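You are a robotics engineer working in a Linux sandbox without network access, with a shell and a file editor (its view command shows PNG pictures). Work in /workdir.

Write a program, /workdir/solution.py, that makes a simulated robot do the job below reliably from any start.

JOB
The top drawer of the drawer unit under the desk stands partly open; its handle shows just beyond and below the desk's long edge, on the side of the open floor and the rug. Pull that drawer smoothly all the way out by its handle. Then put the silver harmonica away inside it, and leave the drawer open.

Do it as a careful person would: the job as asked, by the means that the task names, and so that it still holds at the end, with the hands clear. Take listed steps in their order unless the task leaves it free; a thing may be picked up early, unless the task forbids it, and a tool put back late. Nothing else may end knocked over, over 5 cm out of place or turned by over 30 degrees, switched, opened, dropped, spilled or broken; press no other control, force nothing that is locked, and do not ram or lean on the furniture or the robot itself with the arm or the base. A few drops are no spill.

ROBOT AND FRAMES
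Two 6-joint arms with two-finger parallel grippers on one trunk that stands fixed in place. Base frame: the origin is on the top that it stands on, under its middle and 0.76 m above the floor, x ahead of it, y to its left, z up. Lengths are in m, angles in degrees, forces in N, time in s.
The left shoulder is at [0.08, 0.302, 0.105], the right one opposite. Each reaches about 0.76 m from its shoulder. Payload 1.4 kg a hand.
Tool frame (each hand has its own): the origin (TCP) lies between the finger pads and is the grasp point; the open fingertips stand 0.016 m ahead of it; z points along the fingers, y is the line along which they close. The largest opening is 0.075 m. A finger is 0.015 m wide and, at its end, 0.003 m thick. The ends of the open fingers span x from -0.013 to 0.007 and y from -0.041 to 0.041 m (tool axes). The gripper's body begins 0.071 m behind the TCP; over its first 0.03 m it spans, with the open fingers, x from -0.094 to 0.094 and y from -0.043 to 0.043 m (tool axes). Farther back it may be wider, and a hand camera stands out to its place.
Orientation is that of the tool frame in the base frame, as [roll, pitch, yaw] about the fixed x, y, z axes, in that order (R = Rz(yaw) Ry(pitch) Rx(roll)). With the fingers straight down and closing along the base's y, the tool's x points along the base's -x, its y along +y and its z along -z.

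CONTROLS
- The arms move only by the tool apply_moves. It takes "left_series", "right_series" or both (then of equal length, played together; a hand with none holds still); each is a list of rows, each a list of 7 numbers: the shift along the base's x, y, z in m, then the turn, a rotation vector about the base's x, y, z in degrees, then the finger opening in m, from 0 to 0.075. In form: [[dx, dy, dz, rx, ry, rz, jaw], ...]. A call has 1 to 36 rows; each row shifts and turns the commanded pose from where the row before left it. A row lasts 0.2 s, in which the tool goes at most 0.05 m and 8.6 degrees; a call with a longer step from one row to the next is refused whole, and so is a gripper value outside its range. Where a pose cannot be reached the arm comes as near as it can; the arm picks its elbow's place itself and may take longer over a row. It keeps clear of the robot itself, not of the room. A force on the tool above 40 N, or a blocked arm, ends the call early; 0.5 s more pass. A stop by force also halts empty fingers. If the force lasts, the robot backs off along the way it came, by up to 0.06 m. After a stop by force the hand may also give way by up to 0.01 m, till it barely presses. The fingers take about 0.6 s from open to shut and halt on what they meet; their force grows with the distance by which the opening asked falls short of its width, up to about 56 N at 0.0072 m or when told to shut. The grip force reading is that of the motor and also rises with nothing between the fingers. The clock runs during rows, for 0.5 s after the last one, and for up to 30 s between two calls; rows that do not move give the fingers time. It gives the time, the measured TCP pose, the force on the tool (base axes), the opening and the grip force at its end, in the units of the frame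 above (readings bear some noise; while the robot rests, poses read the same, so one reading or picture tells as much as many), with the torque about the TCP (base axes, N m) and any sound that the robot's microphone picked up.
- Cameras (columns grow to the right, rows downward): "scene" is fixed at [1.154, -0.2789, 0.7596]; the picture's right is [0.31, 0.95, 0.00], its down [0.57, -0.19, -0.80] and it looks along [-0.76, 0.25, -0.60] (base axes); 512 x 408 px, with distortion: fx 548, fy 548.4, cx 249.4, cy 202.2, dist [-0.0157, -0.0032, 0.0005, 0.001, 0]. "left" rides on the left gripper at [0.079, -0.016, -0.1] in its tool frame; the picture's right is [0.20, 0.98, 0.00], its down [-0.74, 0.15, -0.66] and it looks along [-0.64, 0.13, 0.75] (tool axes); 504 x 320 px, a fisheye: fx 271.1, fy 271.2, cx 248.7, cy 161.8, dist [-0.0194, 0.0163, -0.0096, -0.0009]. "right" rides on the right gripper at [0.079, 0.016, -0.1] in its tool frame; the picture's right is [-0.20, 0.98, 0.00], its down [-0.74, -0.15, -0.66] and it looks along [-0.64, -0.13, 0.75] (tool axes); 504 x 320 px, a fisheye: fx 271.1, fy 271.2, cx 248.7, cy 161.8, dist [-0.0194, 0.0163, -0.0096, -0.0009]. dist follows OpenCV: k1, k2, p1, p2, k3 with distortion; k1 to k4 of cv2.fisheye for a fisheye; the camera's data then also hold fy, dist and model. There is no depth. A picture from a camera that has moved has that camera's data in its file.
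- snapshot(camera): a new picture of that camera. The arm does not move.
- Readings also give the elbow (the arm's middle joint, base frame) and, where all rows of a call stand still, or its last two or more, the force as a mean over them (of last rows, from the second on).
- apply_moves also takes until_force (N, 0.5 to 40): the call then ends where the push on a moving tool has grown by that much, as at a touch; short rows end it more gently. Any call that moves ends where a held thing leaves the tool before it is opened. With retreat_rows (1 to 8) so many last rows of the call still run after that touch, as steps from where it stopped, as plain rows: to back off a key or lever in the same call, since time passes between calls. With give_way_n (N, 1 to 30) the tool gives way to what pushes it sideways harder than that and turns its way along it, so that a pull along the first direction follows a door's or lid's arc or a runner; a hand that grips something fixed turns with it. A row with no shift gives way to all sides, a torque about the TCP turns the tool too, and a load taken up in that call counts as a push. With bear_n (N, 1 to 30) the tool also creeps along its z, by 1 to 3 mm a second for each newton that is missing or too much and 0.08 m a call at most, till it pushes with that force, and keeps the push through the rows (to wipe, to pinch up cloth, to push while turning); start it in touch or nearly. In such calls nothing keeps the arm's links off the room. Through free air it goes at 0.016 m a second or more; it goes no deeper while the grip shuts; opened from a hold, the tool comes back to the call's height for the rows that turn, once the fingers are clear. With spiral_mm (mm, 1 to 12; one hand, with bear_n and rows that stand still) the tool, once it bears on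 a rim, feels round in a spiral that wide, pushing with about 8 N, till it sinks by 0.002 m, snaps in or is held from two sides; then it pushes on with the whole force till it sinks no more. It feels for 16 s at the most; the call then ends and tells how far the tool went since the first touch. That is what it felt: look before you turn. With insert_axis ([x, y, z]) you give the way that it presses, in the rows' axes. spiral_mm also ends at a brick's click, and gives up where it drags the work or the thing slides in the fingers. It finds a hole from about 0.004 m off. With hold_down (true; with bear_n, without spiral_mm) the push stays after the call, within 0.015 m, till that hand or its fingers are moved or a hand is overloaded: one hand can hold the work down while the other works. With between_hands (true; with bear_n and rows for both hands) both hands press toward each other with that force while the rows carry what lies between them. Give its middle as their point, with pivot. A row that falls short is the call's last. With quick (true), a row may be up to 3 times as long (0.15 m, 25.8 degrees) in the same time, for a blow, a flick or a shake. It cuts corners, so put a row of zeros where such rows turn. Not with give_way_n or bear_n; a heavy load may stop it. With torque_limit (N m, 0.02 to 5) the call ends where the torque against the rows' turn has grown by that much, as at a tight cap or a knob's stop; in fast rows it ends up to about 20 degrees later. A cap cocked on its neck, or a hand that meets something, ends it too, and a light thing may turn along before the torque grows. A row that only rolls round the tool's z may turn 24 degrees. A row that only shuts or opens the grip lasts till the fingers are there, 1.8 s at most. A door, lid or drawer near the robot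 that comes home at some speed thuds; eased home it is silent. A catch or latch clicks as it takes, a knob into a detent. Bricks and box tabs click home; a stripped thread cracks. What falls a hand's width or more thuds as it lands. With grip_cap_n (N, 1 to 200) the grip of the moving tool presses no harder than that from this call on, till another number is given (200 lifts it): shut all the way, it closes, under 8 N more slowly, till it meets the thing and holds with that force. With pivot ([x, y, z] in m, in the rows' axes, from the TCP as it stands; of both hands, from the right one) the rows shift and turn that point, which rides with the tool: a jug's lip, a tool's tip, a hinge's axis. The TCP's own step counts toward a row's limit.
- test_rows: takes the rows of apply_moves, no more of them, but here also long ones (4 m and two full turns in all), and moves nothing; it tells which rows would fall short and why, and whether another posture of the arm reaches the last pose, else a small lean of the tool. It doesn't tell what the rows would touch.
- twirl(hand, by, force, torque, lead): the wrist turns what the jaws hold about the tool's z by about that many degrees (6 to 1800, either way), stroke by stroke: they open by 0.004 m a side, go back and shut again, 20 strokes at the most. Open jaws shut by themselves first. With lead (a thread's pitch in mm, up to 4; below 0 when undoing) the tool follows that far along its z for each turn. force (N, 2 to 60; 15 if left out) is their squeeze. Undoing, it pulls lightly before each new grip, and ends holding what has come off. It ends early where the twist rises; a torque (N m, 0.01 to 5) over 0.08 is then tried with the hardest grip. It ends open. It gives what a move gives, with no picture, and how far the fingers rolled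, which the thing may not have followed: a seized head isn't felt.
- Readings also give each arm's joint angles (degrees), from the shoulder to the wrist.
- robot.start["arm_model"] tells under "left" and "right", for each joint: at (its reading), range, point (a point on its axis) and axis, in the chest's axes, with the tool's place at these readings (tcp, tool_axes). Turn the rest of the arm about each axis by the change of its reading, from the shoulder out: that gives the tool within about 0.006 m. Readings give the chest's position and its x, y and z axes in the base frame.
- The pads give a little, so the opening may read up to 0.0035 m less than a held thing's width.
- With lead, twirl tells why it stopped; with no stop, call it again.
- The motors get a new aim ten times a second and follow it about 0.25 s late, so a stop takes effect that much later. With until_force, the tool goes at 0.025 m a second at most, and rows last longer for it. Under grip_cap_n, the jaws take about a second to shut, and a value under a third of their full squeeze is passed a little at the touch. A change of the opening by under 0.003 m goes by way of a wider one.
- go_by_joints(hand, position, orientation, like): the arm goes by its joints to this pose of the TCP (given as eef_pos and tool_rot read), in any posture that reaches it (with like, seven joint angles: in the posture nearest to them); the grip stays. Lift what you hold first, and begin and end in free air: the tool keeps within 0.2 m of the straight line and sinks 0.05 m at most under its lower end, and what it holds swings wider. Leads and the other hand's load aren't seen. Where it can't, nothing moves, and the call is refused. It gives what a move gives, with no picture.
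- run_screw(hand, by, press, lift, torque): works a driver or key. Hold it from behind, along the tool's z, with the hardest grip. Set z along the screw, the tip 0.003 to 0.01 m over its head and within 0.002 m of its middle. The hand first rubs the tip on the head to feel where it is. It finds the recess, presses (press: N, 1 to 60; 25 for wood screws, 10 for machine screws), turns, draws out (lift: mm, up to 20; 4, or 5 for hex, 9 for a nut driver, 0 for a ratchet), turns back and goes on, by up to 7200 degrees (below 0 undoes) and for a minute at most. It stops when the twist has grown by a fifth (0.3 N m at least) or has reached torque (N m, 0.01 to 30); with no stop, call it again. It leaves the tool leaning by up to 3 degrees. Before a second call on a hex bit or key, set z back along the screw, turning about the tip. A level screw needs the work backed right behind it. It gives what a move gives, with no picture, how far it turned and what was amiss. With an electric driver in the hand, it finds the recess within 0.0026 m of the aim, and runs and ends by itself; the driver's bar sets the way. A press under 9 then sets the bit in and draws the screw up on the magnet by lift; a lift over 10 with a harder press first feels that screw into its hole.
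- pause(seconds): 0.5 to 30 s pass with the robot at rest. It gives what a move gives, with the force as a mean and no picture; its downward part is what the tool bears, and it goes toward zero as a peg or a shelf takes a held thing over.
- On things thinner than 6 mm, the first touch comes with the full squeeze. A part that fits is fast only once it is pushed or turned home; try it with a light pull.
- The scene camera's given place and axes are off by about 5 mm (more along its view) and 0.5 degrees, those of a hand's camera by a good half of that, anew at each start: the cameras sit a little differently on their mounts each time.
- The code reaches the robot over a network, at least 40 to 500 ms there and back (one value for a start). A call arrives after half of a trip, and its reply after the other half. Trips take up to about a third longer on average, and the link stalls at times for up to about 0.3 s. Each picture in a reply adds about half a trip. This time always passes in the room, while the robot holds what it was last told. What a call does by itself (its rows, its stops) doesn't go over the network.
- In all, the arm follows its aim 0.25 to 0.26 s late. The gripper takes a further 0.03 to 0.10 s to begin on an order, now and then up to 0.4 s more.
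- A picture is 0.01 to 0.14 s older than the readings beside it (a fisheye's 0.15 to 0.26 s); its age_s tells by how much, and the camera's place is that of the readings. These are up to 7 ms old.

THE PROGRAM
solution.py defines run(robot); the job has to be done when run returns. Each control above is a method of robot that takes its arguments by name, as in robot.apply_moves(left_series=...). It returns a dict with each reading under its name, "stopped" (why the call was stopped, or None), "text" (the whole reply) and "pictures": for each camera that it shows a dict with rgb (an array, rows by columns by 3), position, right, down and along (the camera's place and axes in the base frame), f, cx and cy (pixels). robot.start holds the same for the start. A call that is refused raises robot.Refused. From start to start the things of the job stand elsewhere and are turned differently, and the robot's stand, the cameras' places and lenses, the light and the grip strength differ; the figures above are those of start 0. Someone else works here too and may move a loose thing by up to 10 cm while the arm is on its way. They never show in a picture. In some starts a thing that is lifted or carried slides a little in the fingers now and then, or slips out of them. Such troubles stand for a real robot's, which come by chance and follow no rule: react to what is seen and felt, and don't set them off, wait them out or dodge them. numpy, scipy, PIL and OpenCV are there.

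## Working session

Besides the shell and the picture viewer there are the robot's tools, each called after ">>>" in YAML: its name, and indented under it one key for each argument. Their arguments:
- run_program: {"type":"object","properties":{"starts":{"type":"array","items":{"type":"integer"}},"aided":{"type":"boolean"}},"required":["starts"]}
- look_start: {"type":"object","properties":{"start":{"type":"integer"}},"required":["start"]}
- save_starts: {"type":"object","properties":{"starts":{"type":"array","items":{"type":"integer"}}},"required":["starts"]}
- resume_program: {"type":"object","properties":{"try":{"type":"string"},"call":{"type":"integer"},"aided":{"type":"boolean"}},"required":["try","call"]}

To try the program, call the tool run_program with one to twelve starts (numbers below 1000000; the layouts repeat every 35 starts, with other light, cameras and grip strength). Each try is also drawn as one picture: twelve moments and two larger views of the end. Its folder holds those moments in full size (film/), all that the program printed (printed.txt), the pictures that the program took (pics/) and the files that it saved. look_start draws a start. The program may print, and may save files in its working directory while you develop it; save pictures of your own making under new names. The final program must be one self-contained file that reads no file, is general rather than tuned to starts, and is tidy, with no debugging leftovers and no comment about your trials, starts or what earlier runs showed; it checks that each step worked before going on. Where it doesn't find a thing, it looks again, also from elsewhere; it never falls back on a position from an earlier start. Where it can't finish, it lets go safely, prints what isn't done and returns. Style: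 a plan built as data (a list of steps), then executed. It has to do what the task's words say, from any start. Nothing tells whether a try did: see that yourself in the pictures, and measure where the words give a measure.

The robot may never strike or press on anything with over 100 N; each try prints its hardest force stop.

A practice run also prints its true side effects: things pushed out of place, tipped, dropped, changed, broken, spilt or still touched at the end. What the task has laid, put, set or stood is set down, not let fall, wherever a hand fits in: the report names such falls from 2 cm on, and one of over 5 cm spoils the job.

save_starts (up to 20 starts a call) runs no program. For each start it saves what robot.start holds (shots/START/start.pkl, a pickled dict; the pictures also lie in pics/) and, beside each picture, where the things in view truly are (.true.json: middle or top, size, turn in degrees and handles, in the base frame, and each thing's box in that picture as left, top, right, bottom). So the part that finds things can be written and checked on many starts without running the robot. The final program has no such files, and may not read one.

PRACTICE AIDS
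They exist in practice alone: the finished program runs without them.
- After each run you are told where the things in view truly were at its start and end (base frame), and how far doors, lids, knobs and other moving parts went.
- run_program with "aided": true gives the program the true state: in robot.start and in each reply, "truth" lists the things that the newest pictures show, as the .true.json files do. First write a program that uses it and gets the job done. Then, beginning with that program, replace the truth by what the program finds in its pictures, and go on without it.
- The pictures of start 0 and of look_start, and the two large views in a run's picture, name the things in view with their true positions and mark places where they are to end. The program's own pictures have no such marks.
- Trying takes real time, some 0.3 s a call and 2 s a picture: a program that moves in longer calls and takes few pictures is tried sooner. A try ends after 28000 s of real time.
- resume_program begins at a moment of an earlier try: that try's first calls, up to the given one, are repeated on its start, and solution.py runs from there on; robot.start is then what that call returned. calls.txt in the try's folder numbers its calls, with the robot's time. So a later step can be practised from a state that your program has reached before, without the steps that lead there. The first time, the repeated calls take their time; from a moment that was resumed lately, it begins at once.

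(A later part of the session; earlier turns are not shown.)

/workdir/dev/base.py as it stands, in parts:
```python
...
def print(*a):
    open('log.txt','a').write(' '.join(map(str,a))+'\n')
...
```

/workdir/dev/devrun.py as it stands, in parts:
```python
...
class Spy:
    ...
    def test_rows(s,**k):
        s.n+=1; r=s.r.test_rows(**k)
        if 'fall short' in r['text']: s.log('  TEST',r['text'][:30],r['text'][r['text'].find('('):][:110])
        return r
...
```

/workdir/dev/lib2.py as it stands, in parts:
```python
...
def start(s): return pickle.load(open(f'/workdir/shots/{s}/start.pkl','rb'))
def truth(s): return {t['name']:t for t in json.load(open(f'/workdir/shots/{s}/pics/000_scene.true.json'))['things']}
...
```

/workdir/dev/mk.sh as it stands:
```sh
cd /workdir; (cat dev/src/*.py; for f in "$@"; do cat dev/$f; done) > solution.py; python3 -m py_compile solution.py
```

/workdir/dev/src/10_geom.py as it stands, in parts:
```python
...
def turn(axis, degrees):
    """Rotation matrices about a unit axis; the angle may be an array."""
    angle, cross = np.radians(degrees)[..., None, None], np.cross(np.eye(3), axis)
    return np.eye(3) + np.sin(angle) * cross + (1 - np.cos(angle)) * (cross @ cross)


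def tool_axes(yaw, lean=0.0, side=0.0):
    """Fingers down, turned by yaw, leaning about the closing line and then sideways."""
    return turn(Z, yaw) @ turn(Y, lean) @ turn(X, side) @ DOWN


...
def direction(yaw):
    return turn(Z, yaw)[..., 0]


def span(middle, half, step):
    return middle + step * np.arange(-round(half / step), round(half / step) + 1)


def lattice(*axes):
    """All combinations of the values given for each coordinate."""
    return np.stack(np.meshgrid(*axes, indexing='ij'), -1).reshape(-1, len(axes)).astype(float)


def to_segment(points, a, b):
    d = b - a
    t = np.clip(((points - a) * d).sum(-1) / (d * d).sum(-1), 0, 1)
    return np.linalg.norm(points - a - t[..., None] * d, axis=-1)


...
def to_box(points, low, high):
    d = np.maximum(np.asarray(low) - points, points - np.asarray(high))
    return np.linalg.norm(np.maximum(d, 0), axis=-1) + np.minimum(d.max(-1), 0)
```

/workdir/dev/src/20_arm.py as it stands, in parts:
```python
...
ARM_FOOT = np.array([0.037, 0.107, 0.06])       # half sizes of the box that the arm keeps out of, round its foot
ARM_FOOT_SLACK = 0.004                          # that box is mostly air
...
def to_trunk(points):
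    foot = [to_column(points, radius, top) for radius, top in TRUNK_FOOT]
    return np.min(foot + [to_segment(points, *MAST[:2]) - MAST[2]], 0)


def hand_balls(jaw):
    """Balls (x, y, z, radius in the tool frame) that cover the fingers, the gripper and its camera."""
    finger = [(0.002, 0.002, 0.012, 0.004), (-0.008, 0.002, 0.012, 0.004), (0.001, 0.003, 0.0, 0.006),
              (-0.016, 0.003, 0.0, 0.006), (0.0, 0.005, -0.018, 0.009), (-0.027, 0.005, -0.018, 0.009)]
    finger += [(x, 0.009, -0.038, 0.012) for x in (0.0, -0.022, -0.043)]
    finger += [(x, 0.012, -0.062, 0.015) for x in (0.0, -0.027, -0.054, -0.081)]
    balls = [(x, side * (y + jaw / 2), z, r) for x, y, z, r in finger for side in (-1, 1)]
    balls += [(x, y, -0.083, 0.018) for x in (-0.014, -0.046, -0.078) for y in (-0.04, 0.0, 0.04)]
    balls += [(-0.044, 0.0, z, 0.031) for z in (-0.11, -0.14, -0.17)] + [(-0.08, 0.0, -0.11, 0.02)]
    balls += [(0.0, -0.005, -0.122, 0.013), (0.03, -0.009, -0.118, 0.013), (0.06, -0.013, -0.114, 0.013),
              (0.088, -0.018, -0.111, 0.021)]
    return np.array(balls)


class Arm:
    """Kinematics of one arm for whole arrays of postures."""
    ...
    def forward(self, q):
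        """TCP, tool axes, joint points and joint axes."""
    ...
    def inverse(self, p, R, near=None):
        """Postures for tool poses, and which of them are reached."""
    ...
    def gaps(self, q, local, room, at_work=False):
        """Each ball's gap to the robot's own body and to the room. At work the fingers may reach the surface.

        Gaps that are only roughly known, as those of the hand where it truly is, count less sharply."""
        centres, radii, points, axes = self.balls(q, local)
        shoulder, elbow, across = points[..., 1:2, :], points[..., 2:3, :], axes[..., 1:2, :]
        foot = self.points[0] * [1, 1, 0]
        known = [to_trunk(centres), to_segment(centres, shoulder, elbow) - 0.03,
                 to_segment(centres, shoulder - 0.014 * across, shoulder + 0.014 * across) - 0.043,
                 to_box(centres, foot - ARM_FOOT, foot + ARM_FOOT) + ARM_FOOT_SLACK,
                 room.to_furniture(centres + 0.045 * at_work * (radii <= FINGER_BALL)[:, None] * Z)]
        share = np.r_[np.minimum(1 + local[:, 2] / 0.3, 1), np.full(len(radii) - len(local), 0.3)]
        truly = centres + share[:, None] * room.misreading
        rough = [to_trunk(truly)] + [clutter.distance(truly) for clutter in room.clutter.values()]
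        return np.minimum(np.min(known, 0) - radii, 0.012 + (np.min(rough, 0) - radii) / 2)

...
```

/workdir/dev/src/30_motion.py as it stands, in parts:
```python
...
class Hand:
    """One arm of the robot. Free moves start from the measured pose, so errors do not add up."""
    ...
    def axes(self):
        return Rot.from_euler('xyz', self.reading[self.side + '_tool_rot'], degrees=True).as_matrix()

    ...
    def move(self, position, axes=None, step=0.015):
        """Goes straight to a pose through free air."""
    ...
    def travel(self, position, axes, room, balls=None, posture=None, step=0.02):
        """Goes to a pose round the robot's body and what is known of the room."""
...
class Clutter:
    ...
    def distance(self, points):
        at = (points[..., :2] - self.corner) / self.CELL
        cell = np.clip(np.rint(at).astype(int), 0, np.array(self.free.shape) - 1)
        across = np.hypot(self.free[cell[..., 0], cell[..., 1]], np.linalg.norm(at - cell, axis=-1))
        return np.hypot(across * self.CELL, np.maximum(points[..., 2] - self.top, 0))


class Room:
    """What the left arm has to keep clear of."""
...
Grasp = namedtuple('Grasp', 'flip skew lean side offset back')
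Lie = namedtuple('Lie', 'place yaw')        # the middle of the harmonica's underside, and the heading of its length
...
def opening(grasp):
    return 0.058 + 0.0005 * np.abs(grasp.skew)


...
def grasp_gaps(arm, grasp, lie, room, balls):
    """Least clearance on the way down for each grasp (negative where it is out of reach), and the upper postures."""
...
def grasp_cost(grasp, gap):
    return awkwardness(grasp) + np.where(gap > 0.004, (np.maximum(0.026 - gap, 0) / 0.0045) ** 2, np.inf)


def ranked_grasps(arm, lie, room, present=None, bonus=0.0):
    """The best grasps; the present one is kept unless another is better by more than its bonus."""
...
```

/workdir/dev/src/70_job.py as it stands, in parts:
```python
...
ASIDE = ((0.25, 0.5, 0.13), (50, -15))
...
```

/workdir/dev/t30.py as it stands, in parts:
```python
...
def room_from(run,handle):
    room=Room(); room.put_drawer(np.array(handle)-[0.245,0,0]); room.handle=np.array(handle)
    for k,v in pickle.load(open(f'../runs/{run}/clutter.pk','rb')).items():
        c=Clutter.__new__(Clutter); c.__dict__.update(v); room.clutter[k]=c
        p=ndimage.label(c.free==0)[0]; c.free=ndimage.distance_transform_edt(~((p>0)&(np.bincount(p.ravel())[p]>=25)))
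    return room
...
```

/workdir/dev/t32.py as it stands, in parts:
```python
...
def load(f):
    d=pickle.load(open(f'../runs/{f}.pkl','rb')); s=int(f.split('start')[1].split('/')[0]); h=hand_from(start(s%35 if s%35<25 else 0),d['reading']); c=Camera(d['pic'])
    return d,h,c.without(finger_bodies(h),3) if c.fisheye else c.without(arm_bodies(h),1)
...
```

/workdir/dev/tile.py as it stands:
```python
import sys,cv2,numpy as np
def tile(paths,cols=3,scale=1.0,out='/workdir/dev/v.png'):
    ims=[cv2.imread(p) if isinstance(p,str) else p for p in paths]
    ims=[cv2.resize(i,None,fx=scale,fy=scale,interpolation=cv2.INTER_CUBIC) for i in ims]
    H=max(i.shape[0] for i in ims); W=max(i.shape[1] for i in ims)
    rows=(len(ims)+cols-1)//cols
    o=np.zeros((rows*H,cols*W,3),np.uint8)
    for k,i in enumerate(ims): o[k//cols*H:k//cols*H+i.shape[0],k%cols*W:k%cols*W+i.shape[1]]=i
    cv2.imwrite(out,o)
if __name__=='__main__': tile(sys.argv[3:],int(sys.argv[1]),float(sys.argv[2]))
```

```bash
cd /workdir; cat dev/devrun.py dev/spy.py; cat runs/018_start15/log.txt | cut -c1-260 | head -90; ls runs/018_start15 | head -60
```

```text
import pickle, traceback
np.set_printoptions(precision=4,suppress=True,linewidth=200)
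class Spy:
    def __init__(s,robot):
        s.r=robot; s.start=robot.start; s.Refused=robot.Refused; s.last=robot.start; s.n=0; s.tag='start'; s.truth={}; s.keep(robot.start)
    def keep(s,r):
        for t in r.get('truth',[]): s.truth[t['name']]=t
    def log(s,*a): open('log.txt','a').write(' '.join(str(round(float(x),4)) if isinstance(x,float) else str(x) for x in a)+'\n')
    def snapshot(s,camera):
        s.n+=1; r=s.r.snapshot(camera=camera); s.keep(r)
        pickle.dump(dict(tag=s.tag,cam=camera,pic=r['pictures'][camera],reading={k:v for k,v in s.last.items() if k not in('pictures','text','truth')},truth=dict(s.truth),seen=[t['name'] for t in r.get('truth',[])]),open(f's{s.n:03d}_{camera}.pkl','wb'))
        return r
    def apply_moves(s,**k):
        s.n+=1; r=s.r.apply_moves(**k); s.last=r; s.keep(r); h='left' if 'left_series' in k else 'right'
        rows=np.array(k[h+'_series'])
        open('moves.txt','a').write(f"{s.n} {s.tag} {h} t={r['time']} n={len(rows)} d={rows[:,:3].sum(0)} p={r[h+'_eef_pos']} F={r[h+'_wrist_force']} T={r[h+'_wrist_torque']} w={r[h+'_grip_width']} g={r[h+'_grip_force']} r={r[h+'_tool_rot']} q={r[h+'_joint angles']} {(r['stopped'] or '')[:60]}\n")
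        if r['stopped'] and 'as was asked' not in r['stopped']: s.log('  STOP',s.n,r['stopped'])
        return r
    def test_rows(s,**k):
        s.n+=1; r=s.r.test_rows(**k)
        if 'fall short' in r['text']: s.log('  TEST',r['text'][:30],r['text'][r['text'].find('('):][:110])
        return r
    def pause(s,**k):
        s.n+=1; r=s.r.pause(**k); s.last=r; return r

# ---- dev wrappers
real_run=run; SPY=[None]
def _wrap(obj,name,fmt):
    f=getattr(obj,name) if not isinstance(obj,dict) else obj[name]
    def g(*a,**k):
        r=f(*a,**k)
        try: SPY[0].log('  ',name,*fmt(r,*a,**k))
        except Exception as e: SPY[0].log('logerr',name,e)
        return r
    if isinstance(obj,dict): obj[name]=g
    else: setattr(obj,name,g)
def _tr(n): return SPY[0].truth.get(n)
def _mm(v): return np.round(1000*np.asarray(v)).astype(int)
_bp=best_pose; LAST=[0]
def best_pose(*a):
    r=_bp(*a); LAST[0]=r[1]; return r
def _h(r,c,near=None):
    t=_tr('top pedestal drawer')
    return ('fish' if c.fisheye else 'scene',SPY[0].n,None if r is None else _mm(r-(t['handles'][0] if t else 0))[:2],round(float(LAST[0]),2),t and t['handles'][0][0])
def _m(r,c,u,p):
    t=_tr('harmonica') or dict(centre=[0,0,0],yaw=0)
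    return ('fish' if c.fisheye else 'scene',SPY[0].n,'z',round(float(p[0,2]),2),'err',_mm(r[0].place-t['centre'])[:2],round((r[0].yaw-t['yaw']+90)%180-90),'sc',round(float(r[1]),2),t['centre'],t['yaw'])
G=globals()
_wrap(G,'locate_handle',_h); _wrap(G,'locate_harmonica',_m)
_wrap(G,'best_spot',lambda r,arm,g,room,*a:(_mm(r.place-room.handle),r.yaw))
def _g(r,arm,lie,room,*a):
    if not r: return ('none',)
    g=Grasp(*np.array(r[0])[:,None]); return (np.array(r[0]),'gap',_mm(grasp_gaps(arm,g,lie,room,hand_balls(opening(r[0])))[0]))
_wrap(G,'ranked_grasps',_g)
_wrap(Job,'draw',lambda r,s,t:(_mm(r[0]),r[1],s.left.reading['left_tool_rot']))
_wrap(Job,'touch_down',lambda r,s,t,b:(_mm(s.left.position-t),))
_wrap(Job,'check_hold',lambda r,s:(s.left.width,))
def _step(st):
    def act(job):
        SPY[0].tag=st.action.__name__; SPY[0].log(SPY[0].tag,SPY[0].n,SPY[0].last['time']); JOB[0]=job
        try: st.action(job)
        except Trouble as e:
            SPY[0].log('TROUBLE',str(e)[:100]); SPY[0].tag='trouble'; job.left.look(); raise
    return st._replace(action=act)
JOB=[None]
PLAN[:]=[_step(s) for s in PLAN]
def run(robot):
    SPY[0]=Spy(robot)
    try: real_run(SPY[0])
    except Exception: SPY[0].log(traceback.format_exc()[-900:]); print('CRASH')
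    SPY[0].log('END',SPY[0].last['time'])
    pickle.dump({k:vars(v) for k,v in JOB[0].room.clutter.items()},open('clutter.pk','wb'))
make_room 0 0.0
find_handle 0 0.0
   locate_handle scene 1 [2 3] 1.25 0.328
grip_handle 1 0.0
   locate_handle fish 5 [9 9] 1.48 0.328
   locate_handle fish 7 [8 9] 1.41 0.328
   locate_handle fish 9 [6 9] 1.24 0.328
pull_drawer 11 16.0
   draw 250 False [-177.5, -0.8, -88.5]
hook_handle 16 35.3
   locate_handle fish 20 [13 14] 1.56 0.573
   locate_handle fish 22 [12 14] 1.55 0.573
   locate_handle fish 24 [ 12 -21] 1.42 0.573
   touch_down [1 0 1]
ease_to_stop 26 49.5
   draw -1 True [-174.1, 0.0, -90.5]
   locate_handle scene 29 [2 3] 1.47 0.573
   locate_handle fish 32 [12  9] 1.51 0.573
look_into_drawer 32 58.1
   locate_handle scene 35 [2 3] 1.55 0.573
find_harmonica 35 63.1
   locate_harmonica scene 38 z 0.0 err [ 6 -4] -1 sc 1.35 [0.065, 0.166, 0.011] -144.0
hover 38 65.0
   ranked_grasps [180.     8.     0.    -7.    -0.02   0.  ] gap [7]
   locate_harmonica fish 43 z 0.0 err [-30 -31] -34 sc 1.1 [0.088, 0.238, 0.011] -144.0
TROUBLE it is not where it was seen before
make_room 45 82.5
find_harmonica 45 82.5
   locate_harmonica scene 48 z 0.0 err [  71 -348] 73 sc 0.53 [0.088, 0.238, 0.011] -144.0
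   locate_harmonica scene 48 z 0.0 err [47  3] 76 sc 0.74 [0.088, 0.238, 0.011] -144.0
   locate_handle scene 48 [2 3] 1.55 0.573
   locate_harmonica scene 48 z -0.27 err [251 -62] 79 sc 0.47 [0.088, 0.238, 0.011] -144.0
   locate_harmonica fish 51 z 0.0 err [-148   43] -9 sc 0.99 [0.088, 0.238, 0.011] -144.0
   locate_harmonica fish 54 z 0.0 err [-61   0] 56 sc 1.27 [0.088, 0.238, 0.011] -144.0
   locate_harmonica fish 57 z 0.0 err [-91 137] 79 sc 1.29 [0.088, 0.238, 0.011] -144.0
   locate_harmonica fish 60 z 0.0 err [ -49 -342] 18 sc 1.03 [0.088, 0.238, 0.011] -144.0
hover 60 125.4
   ranked_grasps [ 0.   16.   22.    0.    0.03 11.  ] gap [17]
   locate_harmonica fish 65 z 0.0 err [-66 123] 50 sc 1.19 [0.088, 0.238, 0.011] -144.0
TROUBLE it is not where it was seen before
make_room 67 140.4
find_harmonica 67 140.4
   locate_harmonica scene 70 z 0.0 err [31 30] -79 sc 0.57 [0.088, 0.238, 0.011] -144.0
   locate_harmonica scene 70 z 0.0 err [45  7] 73 sc 0.77 [0.088, 0.238, 0.011] -144.0
   locate_handle scene 70 [2 3] 1.55 0.573
   locate_harmonica scene 70 z -0.27 err [251 -62] 77 sc 0.47 [0.088, 0.238, 0.011] -144.0
   locate_harmonica fish 73 z 0.0 err [-148   44] -10 sc 0.96 [0.088, 0.238, 0.011] -144.0
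   locate_harmonica fish 76 z 0.0 err [-62   0] 55 sc 1.23 [0.088, 0.238, 0.011] -144.0
   locate_harmonica fish 79 z 0.0 err [-83  41] 43 sc 0.75 [0.088, 0.238, 0.011] -144.0
   locate_harmonica fish 82 z 0.0 err [ -46 -325] 22 sc 0.97 [0.088, 0.238, 0.011] -144.0
hover 82 178.0
   ranked_grasps none
TROUBLE it cannot be reached where it lies
make_room 84 182.0
find_harmonica 84 182.0
   locate_harmonica scene 87 z 0.0 err [  71 -348] 73 sc 0.53 [0.088, 0.238, 0.011] -144.0
   locate_harmonica scene 87 z 0.0 err [46  3] 77 sc 0.72 [0.088, 0.238, 0.011] -144.0
   locate_handle scene 87 [2 3] 1.55 0.573
   locate_harmonica scene 87 z -0.27 err [251 -62] 77 sc 0.47 [0.088, 0.238, 0.011] -144.0
   locate_harmonica fish 90 z 0.0 err [-148   45] -11 sc 1.01 [0.088, 0.238, 0.011] -144.0
   locate_harmonica fish 93 z 0.0 err [-102   98] -83 sc 0.93 [0.088, 0.238, 0.011] -144.0
   locate_harmonica fish 96 z 0.0 err [-249  147] 23 sc 0.61 [0.088, 0.238, 0.011] -144.0
   locate_harmonica fish 99 z 0.0 err [ -46 -327] 23 sc 1.02 [0.088, 0.238, 0.011] -144.0
hover 99 220.7
   ranked_grasps [180.     0.     0.     0.    -0.02   0.  ] gap [19]
   locate_harmonica fish 104 z 0.0 err [ -96 -284] -7 sc 1.18 [0.088, 0.238, 0.011] -144.0
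TROUBLE it is not where it was seen before
make_room 106 231.7
find_harmonica 106 231.7
   locate_harmonica scene 109 z 0.0 err [  70 -348] 72 sc 0.52 [0.088, 0.238, 0.011] -144.0
   locate_harmonica scene 109 z 0.0 err [47  3] 76 sc 0.71 [0.088, 0.238, 0.011] -144.0
   locate_handle scene 109 [2 3] 1.54 0.573
   locate_harmonica scene 109 z -0.27 err [251 -62] 77 sc 0.47 [0.088, 0.238, 0.011] -144.0
   locate_harmonica fish 112 z 0.0 err [-159   40] -13 sc 0.99 [0.088, 0.238, 0.011] -144.0
   locate_harmonica fish 115 z 0.0 err [-105  100] -81 sc 0.95 [0.088, 0.238, 0.011] -144.0
   locate_harmonica fish 118 z 0.0 err [-243  144] 88 sc 0.61 [0.088, 0.238, 0.011] -144.0
   locate_harmonica fish 121 z 0.0 err [ 72 -52] 59 sc 1.12 [0.088, 0.238, 0.011] -144.0
hover 121 272.2
   ranked_grasps [180.   0.  22.   0.   0.  -9.] gap [29]
   locate_harmonica fish 125 z 0.0 err [ 78 -63] 56 sc 1.08 [0.088, 0.238, 0.011] -144.0
   ranked_grasps [180.   0.  22.   0.   0.  -9.] gap [35]
   locate_harmonica fish 129 z 0.0 err [ 77 -71] 57 sc 1.08 [0.088, 0.238, 0.011] -144.0
pick 129 281.6
   locate_harmonica fish 131 z 0.0 err [ 77 -72] 58 sc 1.08 [0.088, 0.238, 0.011] -144.0
   touch_down [ 0  2 -6]
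TROUBLE the fingers did not close on it
make_room 139 299.6
find_harmonica 139 299.6
   locate_harmonica scene 142 z 0.0 err [  70 -348] 70 sc 0.53 [0.088, 0.238, 0.011] -144.0
   locate_harmonica scene 142 z 0.0 err [47  3] 76 sc 0.71 [0.088, 0.238, 0.011] -144.0
calls.txt
clutter.pk
film
film.png
log.txt
moves.txt
pics
printed.txt
s001_scene.pkl
s005_left.pkl
s007_left.pkl
s009_left.pkl
s020_left.pkl
s022_left.pkl
s024_left.pkl
s029_scene.pkl
s032_left.pkl
s035_scene.pkl
s038_scene.pkl
s043_left.pkl
s044_left.pkl
s048_scene.pkl
s051_left.pkl
s054_left.pkl
s057_left.pkl
s060_left.pkl
s065_left.pkl
s066_left.pkl
s070_scene.pkl
s073_left.pkl
s076_left.pkl
s079_left.pkl
s082_left.pkl
s083_left.pkl
s087_scene.pkl
s090_left.pkl
s093_left.pkl
s096_left.pkl
s099_left.pkl
s104_left.pkl
s105_left.pkl
s109_scene.pkl
s112_left.pkl
s115_left.pkl
s118_left.pkl
s121_left.pkl
s125_left.pkl
s129_left.pkl
s131_left.pkl
s136_left.pkl
s142_scene.pkl
s145_left.pkl
s148_left.pkl
s151_left.pkl
s154_left.pkl
s159_left.pkl
s163_left.pkl
s165_left.pkl
s170_left.pkl
s176_scene.pkl
```

```bash
cd /workdir; cat dev/lib2.py dev/t18.py dev/t32.py dev/t24.py | head -120; python3 - <<'E'
import pickle,numpy as np,cv2
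L=lambda n:pickle.load(open(f'runs/018_start15/{n}.pkl','rb'))
a=L('s038_scene')['pic']['rgb'];b=L('s048_scene')['pic']['rgb']
crop=lambda im:cv2.resize(im[60:200,200:380],None,fx=2.8,fy=2.8,interpolation=cv2.INTER_CUBIC)
top=np.hstack([crop(a),crop(b)])
rows=[np.hstack([L(n)['pic']['rgb'] for n in ns]) for ns in (('s043_left','s051_left'),('s054_left','s057_left'))]
im=np.vstack([top[:,:1008]]+rows)
cv2.imwrite('dev/v.png',im[...,::-1])
E
```

```text
import sys,json,glob,pickle,time,numpy as np,cv2
from scipy.spatial.transform import Rotation as Rot
from scipy import ndimage
np.set_printoptions(precision=4,suppress=True,linewidth=170)
for f in sorted(glob.glob('/workdir/dev/src/*.py')): exec(compile(open(f).read(),f,'exec'))
if 'Camera' not in globals(): exec(open('/workdir/dev/cam.py').read())
from tile import tile
def start(s): return pickle.load(open(f'/workdir/shots/{s}/start.pkl','rb'))
def truth(s): return {t['name']:t for t in json.load(open(f'/workdir/shots/{s}/pics/000_scene.true.json'))['things']}
def gam(im,g=0.6): return (255*(im[:,:,::-1]/255)**g).astype(np.uint8).copy()
from lib2 import *
ims=[]
for f in sys.argv[1:]:
    d=pickle.load(open(f,'rb')); ims.append(d['pic']['rgb'][:,:,::-1].copy())
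tile(ims,3,1.0)
from t21 import *
from t24 import show,draw
def load(f):
    d=pickle.load(open(f'../runs/{f}.pkl','rb')); s=int(f.split('start')[1].split('/')[0]); h=hand_from(start(s%35 if s%35<25 else 0),d['reading']); c=Camera(d['pic'])
    return d,h,c.without(finger_bodies(h),3) if c.fisheye else c.without(arm_bodies(h),1)
DESK=lattice(np.arange(-0.16,0.153,0.008), span(0.14,0.24,0.008),0)
if __name__=='__main__':
  ims=[]
  for f,f0 in (('017_start9/s089_scene','017_start9/s057_scene'),('014_start0/s080_scene','014_start0/s058_scene'),('017_start9/s107_scene','017_start9/s089_scene')):
    d,h,c=load(f); c0=load(f0)[2]; u,v=c.project(d['truth']['harmonica']['centre']).astype(int)
    for im in (gam(c.rgb,0.8),show(greyish(c,DESK)),show(changed(c,c0))): ims.append(cv2.resize(im[v-40:v+40,u-63:u+63],None,fx=3,fy=3,interpolation=cv2.INTER_CUBIC))
  for f in ('017_start9/s093_left','014_start0/s075_left','014_start0/s083_left'):
    d,h,c=load(f); g=greyish(c.without(fixed_bodies(h.arm),5),DESK)
    for im in (gam(c.rgb,0.8),show(c.visible(g)),show(sharp(c,np.array([d['truth']['harmonica']['centre']])))): ims.append(im[:240,63:441])
  ims=[ims[i] for k in range(3) for i in (3*k,3*k+1,3*k+2)]+ims[9:]
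  tile(ims,3)
from t21 import *
def show(f,lo=0,hi=1): return cv2.cvtColor((np.clip((np.nan_to_num(f,nan=0.3)-lo)/(hi-lo),0,1)*255).astype(np.uint8),cv2.COLOR_GRAY2BGR)
def draw(im,c,lie,col=(0,255,0)):
    P=np.array([[-1,-1],[-1,1],[0,1],[1,1],[1,-1],[0,-1]])*HARMONICA[:2]/2; P=np.c_[P,np.full(6,0.018)]@turn(Z,lie.yaw).T+lie.place
    cv2.polylines(im,[np.rint(c.project(P)*8).astype(np.int32)],True,col,1,cv2.LINE_AA,3)
if __name__=='__main__':
  ims=[]
  for s,f in ((3,'010_start3/s046'),(8,'010_start8/s048'),(8,'010_start8/s050'),(8,'010_start8/s071'),(9,'010_start9/s043'),(9,'010_start9/s045'),(9,'010_start9/s056'),(10,'008_start10/s024'),(10,'008_start10/s026'),(5,'008_start5/s026')):
    d=pickle.load(open(f'../runs/{f}_left.pkl','rb')); c=Camera(d['pic']); h=hand_from(start(s),d['reading']); H=d['truth']['harmonica']
    hid=c.cover(finger_bodies(h),3); near=np.array(H['centre'])*[1,1,0]
    g=greyish(c,lattice(span(0.02,0.12,0.006),span(0.12,0.2,0.006),0),hid|c.cover(fixed_bodies(h.arm)[:3]+fixed_bodies(h.arm)[4:]))
    lie,sc=locate_harmonica(c,hid,g,lattice(span(near[0],0.11,0.007),span(near[1],0.11,0.007),0),np.arange(0,180,12))
    print(f,np.round(1000*(lie.place-near))[:2],round((lie.yaw-H['yaw']+90)%180-90),round(sc,2),np.array(SCORES[-1][1]))
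    im=gam(c.rgb,0.7); draw(im,c,lie); ims+=[im[:230,65:440],show(np.where(hid,np.nan,g))[:230,65:440]]
  tile(ims,4,1.0)
```

View /workdir/dev/v.png

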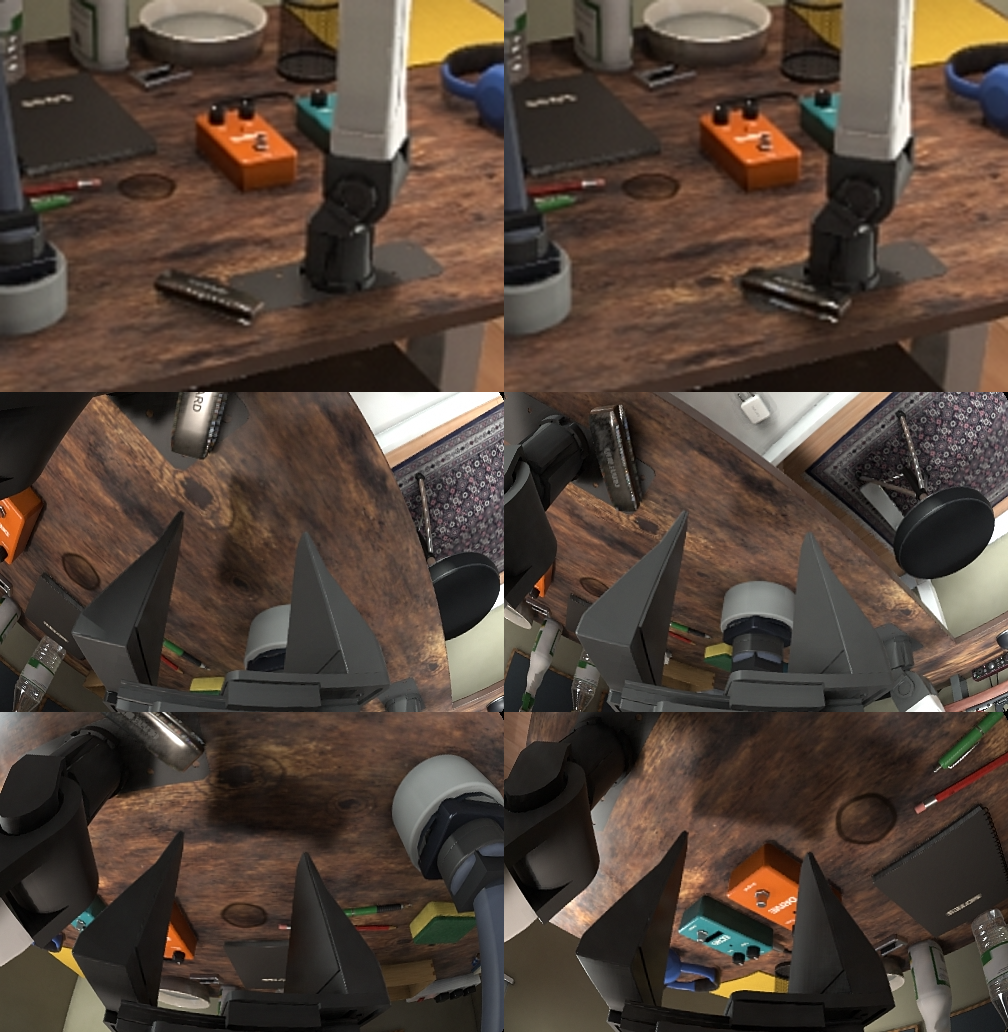

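```bash
cd /workdir; cat dev/t34.py; cat dev/t30.py dev/t21.py | head -60; python3 - <<'E'
import sys; sys.path.insert(0,'dev')
from lib2 import *
s=start(15)
for h in ('left','right'):
    a=Arm(s,h); print(h,a.points,a.low,a.high,a.at,a.tcp,sep='\n')
for i in range(25):
    t=truth(i); print(i,t['harmonica']['centre'][:2],t['harmonica']['yaw'],t['top pedestal drawer']['handles'][0][:2],end=' | ')
E
grep -h -A1 "locate_harmonica" runs/01[78]_*/log.txt | grep -o "\[[-0-9., ]*\] [-0-9.]*$" | uniq | head -30
```

```text
from t30 import *
rng=np.random.default_rng(int(sys.argv[1])); n=0; res=[]
while n<60:
    s=rng.integers(25); st=start(s); A=Arm(st,'left'); T=np.array(truth(s)['top pedestal drawer']['handles'][0]); H=truth(s)['harmonica']
    room=room_from('014_start0',T+[0.245,0,0]); sh=T[:2]-[0.328,0.22]
    for c in room.clutter.values(): c.corner=c.corner+sh
    lie=Lie(np.array(H['centre'])*[1,1,0]+rng.uniform(0.04,0.1)*direction(rng.uniform(0,360)),H['yaw']+rng.normal(0,10))
    P=lie.place+lattice(span(0,0.05,0.01),(-0.014,0.014),0.01)@turn(Z,lie.yaw).T
    if to_trunk(P).min()<0.005 or P[:,0].max()>T[0]-0.17 or to_box(P,(0.024,0.2,0),(0.096,0.4,0.05)).min()<0 or room.clutter['desk'].distance(P).min()<0.005: continue
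    n+=1; gs=ranked_grasps(A,lie,room)
    gap=grasp_gaps(A,Grasp(*np.array(gs[0])[:,None]),lie,room,hand_balls(opening(gs[0])))[0][0] if gs else -1
    res.append(gap)
    if gap<0.012: print(lie.place[:2].round(3),round(lie.yaw)%180,np.array(gs[0]).tolist() if gs else None,round(1000*gap),'trunk',round(1000*to_trunk(P).min()))
print((np.array(res)<0).mean(),(np.array(res)<0.012).mean())
from t21 import *
def room_from(run,handle):
    room=Room(); room.put_drawer(np.array(handle)-[0.245,0,0]); room.handle=np.array(handle)
    for k,v in pickle.load(open(f'../runs/{run}/clutter.pk','rb')).items():
        c=Clutter.__new__(Clutter); c.__dict__.update(v); room.clutter[k]=c
        p=ndimage.label(c.free==0)[0]; c.free=ndimage.distance_transform_edt(~((p>0)&(np.bincount(p.ravel())[p]>=25)))
    return room
if __name__=='__main__':
    st=start(8); L=hand_from(st,st); A=L.arm; room=room_from('014_start8',(0.58,0.171,-0.244)); room.misreading=np.array([0.015,-0.012,0])
    line=[l for l in open('../runs/014_start8/moves.txt') if l.startswith('56 ')][0]
    q0=np.array(eval(line.split('q=')[1].split(']')[0]+']'))[Arm.JOINTS]
    g=Grasp(180,0,22,0,0,11); level=A.forward(q0)[0][2]
    t0=time.time(); spot=best_spot(A,g,room,q0,level); print(spot,time.time()-t0)
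    tcp,ax=grasp_pose(g,spot); q1,ok=A.inverse(np.r_[tcp[:2],level],ax); B=loaded_balls(g,0.028)
    print(q0,q1,ok); qs=np.linspace(q0,q1,15); G=A.gaps(qs,B,room); print((1000*G.min(1)).round(),G.argmin(1),len(B))
    t0=time.time(); print([np.round(r) for r in routes(A,q0,q1,B,room)][:1],time.time()-t0)
    ims=[cv2.resize(((c.free==0)*255).astype(np.uint8),None,fx=3,fy=3,interpolation=0)[...,None].repeat(3,2) for r in ('014_start8','014_start0') for c in room_from(r,(0.58,0.171,-0.244)).clutter.values()]
    tile(ims,4)
from lib2 import *
class Rb:
    def __init__(s,st): s.start=st
def hand_from(st,reading,side='left'):
    h=Hand(Rb(st),side); h.reading=reading; return h
def outline(im,m,col=(0,255,0),k=1):
    m=cv2.resize(m.astype(np.uint8),None,fx=k,fy=k,interpolation=cv2.INTER_NEAREST)
    cv2.drawContours(im,cv2.findContours(m,cv2.RETR_LIST,cv2.CHAIN_APPROX_NONE)[0],-1,col,1); return im
if __name__=='__main__':
    ims=[]
    for s in (0,7,11,16):
        st=start(s); c=Camera(st['pictures']['scene']); h=hand_from(st,st)
        im=cv2.resize(gam(c.rgb,0.7),None,fx=2,fy=2); outline(im,c.cover(fixed_bodies(h.arm)),k=2); outline(im,c.cover(arm_bodies(h)),(0,255,255),k=2)
        u,v=(2*c.project([0.03,0.17,0.05])).astype(int); ims.append(cv2.copyMakeBorder(im,300,300,300,300,0)[v+300-180:v+300+140,u+300-252:u+300+252])
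    for s,f in ((3,'010_start3/s027'),(8,'010_start8/s048'),(9,'010_start9/s056'),(10,'008_start10/s026'),(5,'008_start5/s026')):
        d=pickle.load(open(f'../runs/{f}_left.pkl','rb')); c=Camera(d['pic']); h=hand_from(start(s),d['reading'])
        im=gam(c.rgb,0.6); outline(im,c.cover(finger_bodies(h))); outline(im,c.cover(fixed_bodies(h.arm)[:3]+fixed_bodies(h.arm)[4:]),(255,255,0)); ims.append(im)
    tile(ims,3,1.0)
left
[[0.06   0.3    0.0641]
 [0.0795 0.3042 0.105 ]
 [0.0668 0.3015 0.3687]
 [0.3086 0.3542 0.4173]
 [0.3472 0.3627 0.3433]
 [0.3086 0.3541 0.308 ]]
[-148.  -88.    2.  -88.    2. -118.]
[173. 118. 175.  88. 178. 118.]
[-12.31  -2.84  95.5   87.36  89.81 -12.05]
[0.2646 0.3535 0.177 ]
right
[[ 0.06   -0.3     0.0641]
 [ 0.08   -0.2999  0.105 ]
 [ 0.1908 -0.2994  0.3447]
 [ 0.4416 -0.2983  0.3713]
 [ 0.4808 -0.2982  0.2972]
 [ 0.4412 -0.2982  0.262 ]]
[-148.  -88.    2.  -88.    2. -118.]
[173. 118. 175.  88. 178. 118.]
[ 0.25 24.81 72.88 82.54 89.75  0.66]
[ 0.3966 -0.2973  0.1312]
0 [0.036, 0.125] -35.0 [0.328, 0.22] | 1 [0.106, 0.051] -178.0 [0.378, 0.22] | 2 [0.044, 0.133] -65.0 [0.328, 0.12] | 3 [-0.011, 0.113] 129.0 [0.328, 0.22] | 4 [0.02, 0.113] -59.0 [0.328, 0.22] | 5 [0.019, 0.136] -124.0 [0.328, 0.22] | 6 [0.028, 0.134] 70.0 [0.328, 0.22] | 7 [0.058, 0.114] -84.0 [0.378, 0.22] | 8 [-0.057, 0.254] -147.0 [0.328, 0.17] | 9 [0.11, 0.131] 122.0 [0.378, 0.12] | 10 [0.03, 0.187] -91.0 [0.328, 0.12] | 11 [0.085, 0.157] -35.0 [0.328, 0.22] | 12 [-0.017, 0.171] 3.0 [0.378, 0.17] | 13 [0.114, 0.165] 26.0 [0.328, 0.12] | 14 [0.098, 0.16] 16.0 [0.328, 0.22] | 15 [0.065, 0.166] -144.0 [0.328, 0.22] | 16 [0.072, 0.117] -56.0 [0.328, 0.12] | 17 [-0.025, 0.211] 151.0 [0.328, 0.12] | 18 [0.028, 0.178] -136.0 [0.328, 0.12] | 19 [-0.034, 0.137] 16.0 [0.378, 0.12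] | 20 [0.054, 0.114] -139.0 [0.328, 0.22] | 21 [-0.032, 0.169] 171.0 [0.378, 0.17] | 22 [0.098, 0.044] 71.0 [0.378, 0.17] | 23 [-0.019, 0.121] -94.0 [0.328, 0.22] | 24 [0.098, 0.178] -146.0 [0.328, 0.12] | [0.072, 0.117, 0.011] -56.0
[0.11, 0.131, 0.011] 122.0
[-0.006, 0.092, 0.011] -52.0
[0.061, 0.051, 0.011] -28.0
[0.181, 0.051, 0.011] -150.0
[0.036, 0.125, 0.011] -35.0
[0.299, 0.3, -0.259] -45.0
[0.246, 0.297, -0.259] -92.0
[0.03, 0.187, 0.011] -91.0
[0.27, 0.216, -0.259] -15.0
[0.065, 0.166, 0.011] -144.0
[0.088, 0.238, 0.011] -144.0
[-0.057, 0.254, 0.011] -147.0
[-0.093, 0.185, 0.011] -146.0
[-0.096, 0.185, 0.011] -132.0
[0.289, 0.278, -0.259] -33.0
```

```bash
cd /workdir; cp -r dev/src dev/src_v2; python3 - <<'E'
import re
p='dev/src/20_arm.py'; s=open(p).read()
s=s.replace("""        foot = self.points[0] * [1, 1, 0]
        known = [to_trunk(centres), to_segment(centres, shoulder, elbow) - 0.03,
                 to_segment(centres, shoulder - 0.014 * across, shoulder + 0.014 * across) - 0.043,
                 to_box(centres, foot - ARM_FOOT, foot + ARM_FOOT) + ARM_FOOT_SLACK,
""","""        foot = np.abs(self.points[0]) * [1, 1, 0]
        either_side = np.where((False, True, False), np.abs(centres), centres)
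        known = [to_trunk(centres), to_links(centres, points, axes), to_links(centres, *room.other_arm),
                 to_box(either_side, foot - ARM_FOOT, foot + ARM_FOOT) + ARM_FOOT_SLACK,
""").replace("""        shoulder, elbow, across = points[..., 1:2, :], points[..., 2:3, :], axes[..., 1:2, :]
""","")
s=s.replace("""def hand_balls(jaw):""","""def to_links(points, joints, axes):
    \"\"\"Distance to an arm's shoulder and upper arm.\"\"\"
    shoulder, elbow, across = joints[..., 1:2, :], joints[..., 2:3, :], 0.014 * axes[..., 1:2, :]
    return np.minimum(to_segment(points, shoulder, elbow) - 0.03, to_segment(points, shoulder - across, shoulder + across) - 0.043)


def hand_balls(jaw):""")
open(p,'w').write(s)
E
cat > dev/t35.py <<'E'
from t30 import *
rng=np.random.default_rng(int(sys.argv[1])); n=0; res=[]
def best(A,lie,room):
    gs=ranked_grasps(A,lie,room)
    if not gs: return None,-1,np.inf
    g=Grasp(*np.array(gs[0])[:,None]); gap=grasp_gaps(A,g,lie,room,hand_balls(opening(gs[0])))[0]
    return np.array(gs[0]).tolist(),round(1000*gap[0]),round(float(grasp_cost(g,gap)[0]),1)
lies=[]
while n<90:
    s=rng.integers(25); st=start(s); A=Arm(st,'left'); B=Arm(st,'right'); T=np.array(truth(s)['top pedestal drawer']['handles'][0]); H=truth(s)['harmonica']
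    room=room_from('014_start0',T+[0.245,0,0]); sh=T[:2]-[0.328,0.22]
    for c in room.clutter.values(): c.corner=c.corner+sh
    lie=Lie(np.array(H['centre'])*[1,1,0]+rng.uniform(0.04,0.1)*direction(rng.uniform(0,360)),H['yaw'])
    P=lie.place+lattice(span(0,0.05,0.01),(-0.014,0.014),0.01)@turn(Z,lie.yaw).T
    if to_trunk(P).min()<0.003 or P[:,0].max()>T[0]-0.165 or np.hypot(P[:,0]-0.06,P[:,1]-0.3).min()<0.035 or room.clutter['desk'].distance(P).min()<0.005: continue
    n+=1; room.other_arm=B.forward([0,25,73,82,90,0])[2:]
    l=best(A,lie,room)
    if l[1]<12:
        room.other_arm=A.forward(A.inverse(np.array(ASIDE[0]),tool_axes(*ASIDE[1]))[0])[2:]
        r=best(B,lie,room); print(s,lie.place[:2].round(3),round(lie.yaw)%180,l,r,'trunk',round(1000*to_trunk(P).min())); lies.append((s,lie))
pickle.dump([(s,tuple(l)) for s,l in lies],open(f'hard{sys.argv[1]}.pk','wb'))
E
cd dev; (OMP_NUM_THREADS=1 python3 t35.py 1 > o1.txt & OMP_NUM_THREADS=1 python3 t35.py 2 > o2.txt; wait); cat o1.txt o2.txt
```

```text
2 [0.032 0.204] 115 ([0.0, -24.0, 22.0, -7.0, 0.03, 11.0], 7, 29.5) ([180.0, -16.0, -35.0, -7.0, 0.03, 2.5], 6, 29.8) trunk 105
17 [-0.028  0.251] 151 ([0.0, -8.0, 0.0, -7.0, 0.02, 0.0], 7, 21.6) ([0.0, -16.0, -24.0, -7.0, 0.02, -32.0], 17, 10.3) trunk 162
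6 [0.052 0.203] 70 ([180.0, 32.0, 12.0, 0.0, -0.03, 6.0], 6, 36.7) ([0.0, 24.0, -35.0, 7.0, -0.03, 2.5], 5, 34.1) trunk 105
17 [0.048 0.198] 151 ([180.0, -32.0, 32.0, 7.0, -0.03, 16.0], 11, 29.8) ([0.0, -32.0, -35.0, 0.0, -0.03, 2.5], 8, 33.0) trunk 130
17 [0.041 0.174] 151 ([180.0, -16.0, 32.0, 7.0, -0.03, 16.0], 8, 24.6) ([180.0, 0.0, 32.0, 7.0, -0.03, 16.0], 6, 25.9) trunk 105
2 [0.026 0.195] 115 ([0.0, -8.0, 12.0, -7.0, 0.03, 6.0], 10, 17.7) ([180.0, -8.0, -35.0, -7.0, 0.03, 2.5], 11, 17.5) trunk 94
24 [0.058 0.21 ] 34 ([0.0, 8.0, 32.0, 0.0, 0.03, -4.0], 7, 23.0) ([180.0, 16.0, -35.0, 0.0, 0.03, 2.5], 12, 18.5) trunk 119
12 [-0.     0.235] 3 ([180.0, -16.0, 12.0, -7.0, -0.02, 6.0], 7, 23.4) ([0.0, 24.0, -35.0, 7.0, -0.02, 2.5], 10, 24.3) trunk 168
4 [0.002 0.187] 121 ([0.0, -16.0, 12.0, -7.0, 0.02, 6.0], 8, 21.1) ([180.0, 0.0, -35.0, -7.0, 0.03, 2.5], 11, 16.9) trunk 85
17 [0.013 0.253] 151 (None, -1, inf) (None, -1, inf) trunk 169
17 [-0.006  0.249] 151 (None, -1, inf) ([0.0, -8.0, -24.0, -7.0, 0.03, -32.0], 6, 26.7) trunk 162
2 [0.039 0.209] 115 ([0.0, -24.0, 22.0, -7.0, 0.03, 11.0], 4, 35.5) (None, -1, inf) trunk 112
6 [0.064 0.154] 70 ([180.0, 8.0, 12.0, -7.0, 0.0, 6.0], 11, 13.6) ([0.0, 16.0, -24.0, 7.0, -0.01, 8.0], 24, 5.6) trunk 64
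24 [0.064 0.232] 34 (None, -1, inf) (None, -1, inf) trunk 141
22 [ 0.073 -0.021] 71 ([0.0, -32.0, 32.0, 7.0, 0.03, 16.0], 11, 30.0) ([0.0, -32.0, 22.0, 7.0, 0.03, 11.0], 10, 31.1) trunk 9
15 [0.08  0.236] 36 (None, -1, inf) (None, -1, inf) trunk 148
4 [0.034 0.21 ] 121 (None, -1, inf) (None, -1, inf) trunk 114
24 [0.065 0.205] 34 (None, -1, inf) ([180.0, 24.0, -24.0, -7.0, 0.03, -12.0], 8, 27.6) trunk 116
18 [0.075 0.199] 44 (None, -1, inf) (None, -1, inf) trunk 109
11 [0.069 0.232] 145 ([0.0, 8.0, 12.0, 0.0, 0.03, 6.0], 5, 26.1) ([0.0, 8.0, 22.0, 0.0, 0.03, 11.0], 5, 25.9) trunk 165
7 [0.028 0.203] 96 ([0.0, 8.0, 12.0, 0.0, 0.03, 6.0], 7, 21.6) ([180.0, 0.0, -35.0, 7.0, 0.03, 2.5], 6, 24.9) trunk 100
24 [0.057 0.223] 34 ([0.0, 0.0, 32.0, -7.0, 0.03, 16.0], 6, 25.4) ([0.0, 8.0, 32.0, 7.0, 0.03, 16.0], 8, 22.7) trunk 132
0 [0.054 0.075] 145 ([0.0, 0.0, 22.0, -7.0, 0.03, 11.0], 10, 17.7) ([0.0, 0.0, 22.0, -7.0, 0.03, 11.0], 10, 17.7) trunk 25
```

```bash
cd /workdir; cat > dev/p4.py <<'E'

def run(robot):
    out=open('log.txt','w')
    L,R=Hand(robot,'left'),Hand(robot,'right')
    room=Room(); room.other_arm=R.arm.forward(R.posture)[2:]
    L.travel(np.array(ASIDE[0]),tool_axes(*ASIDE[1]),room,step=0.03)
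    R.move(np.array([0.3,0.05,0.15]),step=0.04)
    def probe(h,p0,d,ax,jaw,via):
        h.jaw=jaw
        P=[h.position,np.array(via),np.array(p0)+[0,0,0.08],np.array(p0)]+[np.array(p0)+np.array(d)*0.003*k for k in range(1,31)]
        A=np.array([h.axes,ax,ax,ax]+[ax]*30)
        t=robot.test_rows(**{h.side+'_series':h.rows(np.array(P),A).tolist()})['text']
        print(h.side,p0,d,jaw,t[:330].replace('\n',' '),file=out)
    for yaw,lean in ((0,0),(90,0),(90,-30),(90,30)):
        print('yaw',yaw,lean,file=out)
        probe(R,(0.06,0.14,0.02),(0,1,0),tool_axes(yaw,lean),0.0,(0.2,0.14,0.12))
        probe(R,(0.16,0.23,0.02),(-1,0,0),tool_axes(yaw,lean),0.0,(0.2,0.14,0.12))
    for yaw,lean in ((-90,0),(-150,0),(180,0)):
        print('yaw',yaw,lean,file=out)
        probe(L,(0.06,0.14,0.02),(0,1,0),tool_axes(yaw,lean),0.0,(0.25,0.14,0.12))
        probe(L,(0.16,0.22,0.02),(-1,0,0),tool_axes(yaw,lean),0.0,(0.25,0.14,0.12))
E
sh dev/mk.sh p4.py
```

```text
(no output)
```

>>> run_program:
  starts: [15]
  aided: true

```text
start 15: the program crashed; ended at 8 s after 5 calls; force stops 0; side effects: pedestal drawer3 was not taken as far as it goes; picture: runs/019_start15/film.png
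truly, at the start (base frame, m): top pedestal drawer middle [0.087, 0.22, -0.257], slid to 0.21 (shut 0.0, open 0.455); harmonica middle [0.065, 0.166, 0.011], turned -144.0 degrees; top pedestal drawer inside top [0.027, 0.22, -0.27], turned 90.0 degrees; forward arrow key middle [0.435, -0.614, 0.009], slid to -0.0 (shut 0.0, open 0.002); down arrow key middle [0.453, -0.613, 0.009], slid to -0.0 (shut 0.0, open 0.002); back arrow key middle [0.471, -0.611, 0.009], slid to -0.0 (shut 0.0, open 0.002); menu key middle [0.49, -0.61, 0.009], slid to -0.0 (shut 0.0, open 0.002); second alt key middle [0.51, -0.608, 0.009], slid to -0.0 (shut 0.0, open 0.002); second shift key middle [0.443, -0.632, 0.01], slid to -0.0 (shut 0.0, open 0.002); up arrow key middle [0.468, -0.63, 0.01], slid to -0.0 (shut 0.0, open 0.002); slash key middle [0.487, -0.628, 0.01], slid to -0.0 (shut 0.0, open 0.002); full stop key middle [0.505, -0.627, 0.01], slid to -0.0 (shut 0.0, open 0.002); comma key middle [0.523, -0.626, 0.01], slid to -0.0 (shut 0.0, open 0.002); space key middle [0.57, -0.604, 0.009], slid to -0.0 (shut 0.0, open 0.002); computer mouse middle [0.303, -0.643, 0.023], turned -172.0 degrees; enter key middle [0.449, -0.65, 0.012], slid to -0.0 (shut 0.0, open 0.002)
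truly, at the end (base frame, m): top pedestal drawer middle [0.087, 0.22, -0.257], slid to 0.21 (shut 0.0, open 0.455); harmonica middle [0.065, 0.166, 0.011], turned -144.0 degrees; top pedestal drawer inside top [0.027, 0.22, -0.27], turned 90.0 degrees; memory stick middle [0.178, 0.307, -0.266], turned 145.0 degrees; sticky notes middle [0.192, 0.12, -0.265], turned 96.0 degrees; echo pedal middle [-0.18, 0.435, 0.018], turned 90.0 degrees
truly, parts that move: top pedestal drawer slides from 0 (shut) to 455 (open) mm: 210 at the start, 210 to 210 on the way, 210 at the end; forward arrow key slides from 0 (shut) to 2 (open) mm: -0 at the start, -0 to -0 on the way, -0 at the end; down arrow key slides from 0 (shut) to 2 (open) mm: -0 at the start, -0 to -0 on the way, -0 at the end; back arrow key slides from 0 (shut) to 2 (open) mm: -0 at the start, -0 to -0 on the way, -0 at the end; menu key slides from 0 (shut) to 2 (open) mm: -0 at the start, -0 to -0 on the way, -0 at the end; second alt key slides from 0 (shut) to 2 (open) mm: -0 at the start, -0 to -0 on the way, -0 at the end; second shift key slides from 0 (shut) to 2 (open) mm: -0 at the start, -0 to -0 on the way, -0 at the end; up arrow key slides from 0 (shut) to 2 (open) mm: -0 at the start, -0 to -0 on the way, -0 at the end
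Traceback (most recent call last):
  File "solution.py", line 1170, in run
    R.move(np.array([0.3,0.05,0.15]),step=0.04)
    ~~~~~~^^^^^^^^^^^^^^^^^^^^^^^^^^^^^^^^^^^^^
  File "solution.py", line 267, in move
    raise Trouble(f'the {self.side} arm did not get to where it should')
<run_path>.Trouble: the right arm did not get to where it should
```

```bash
cd /workdir; cut -c1-330 runs/019_start15/log.txt
```

```text
(no output)
```

```bash
cd /workdir; sed -i '/R.move(np.array/d' dev/p4.py; sed -i 's/(0.2,0.14,0.12))/(0.3,0.1,0.09))/' dev/p4.py; sh dev/mk.sh p4.py
```

```text
(no output)
```

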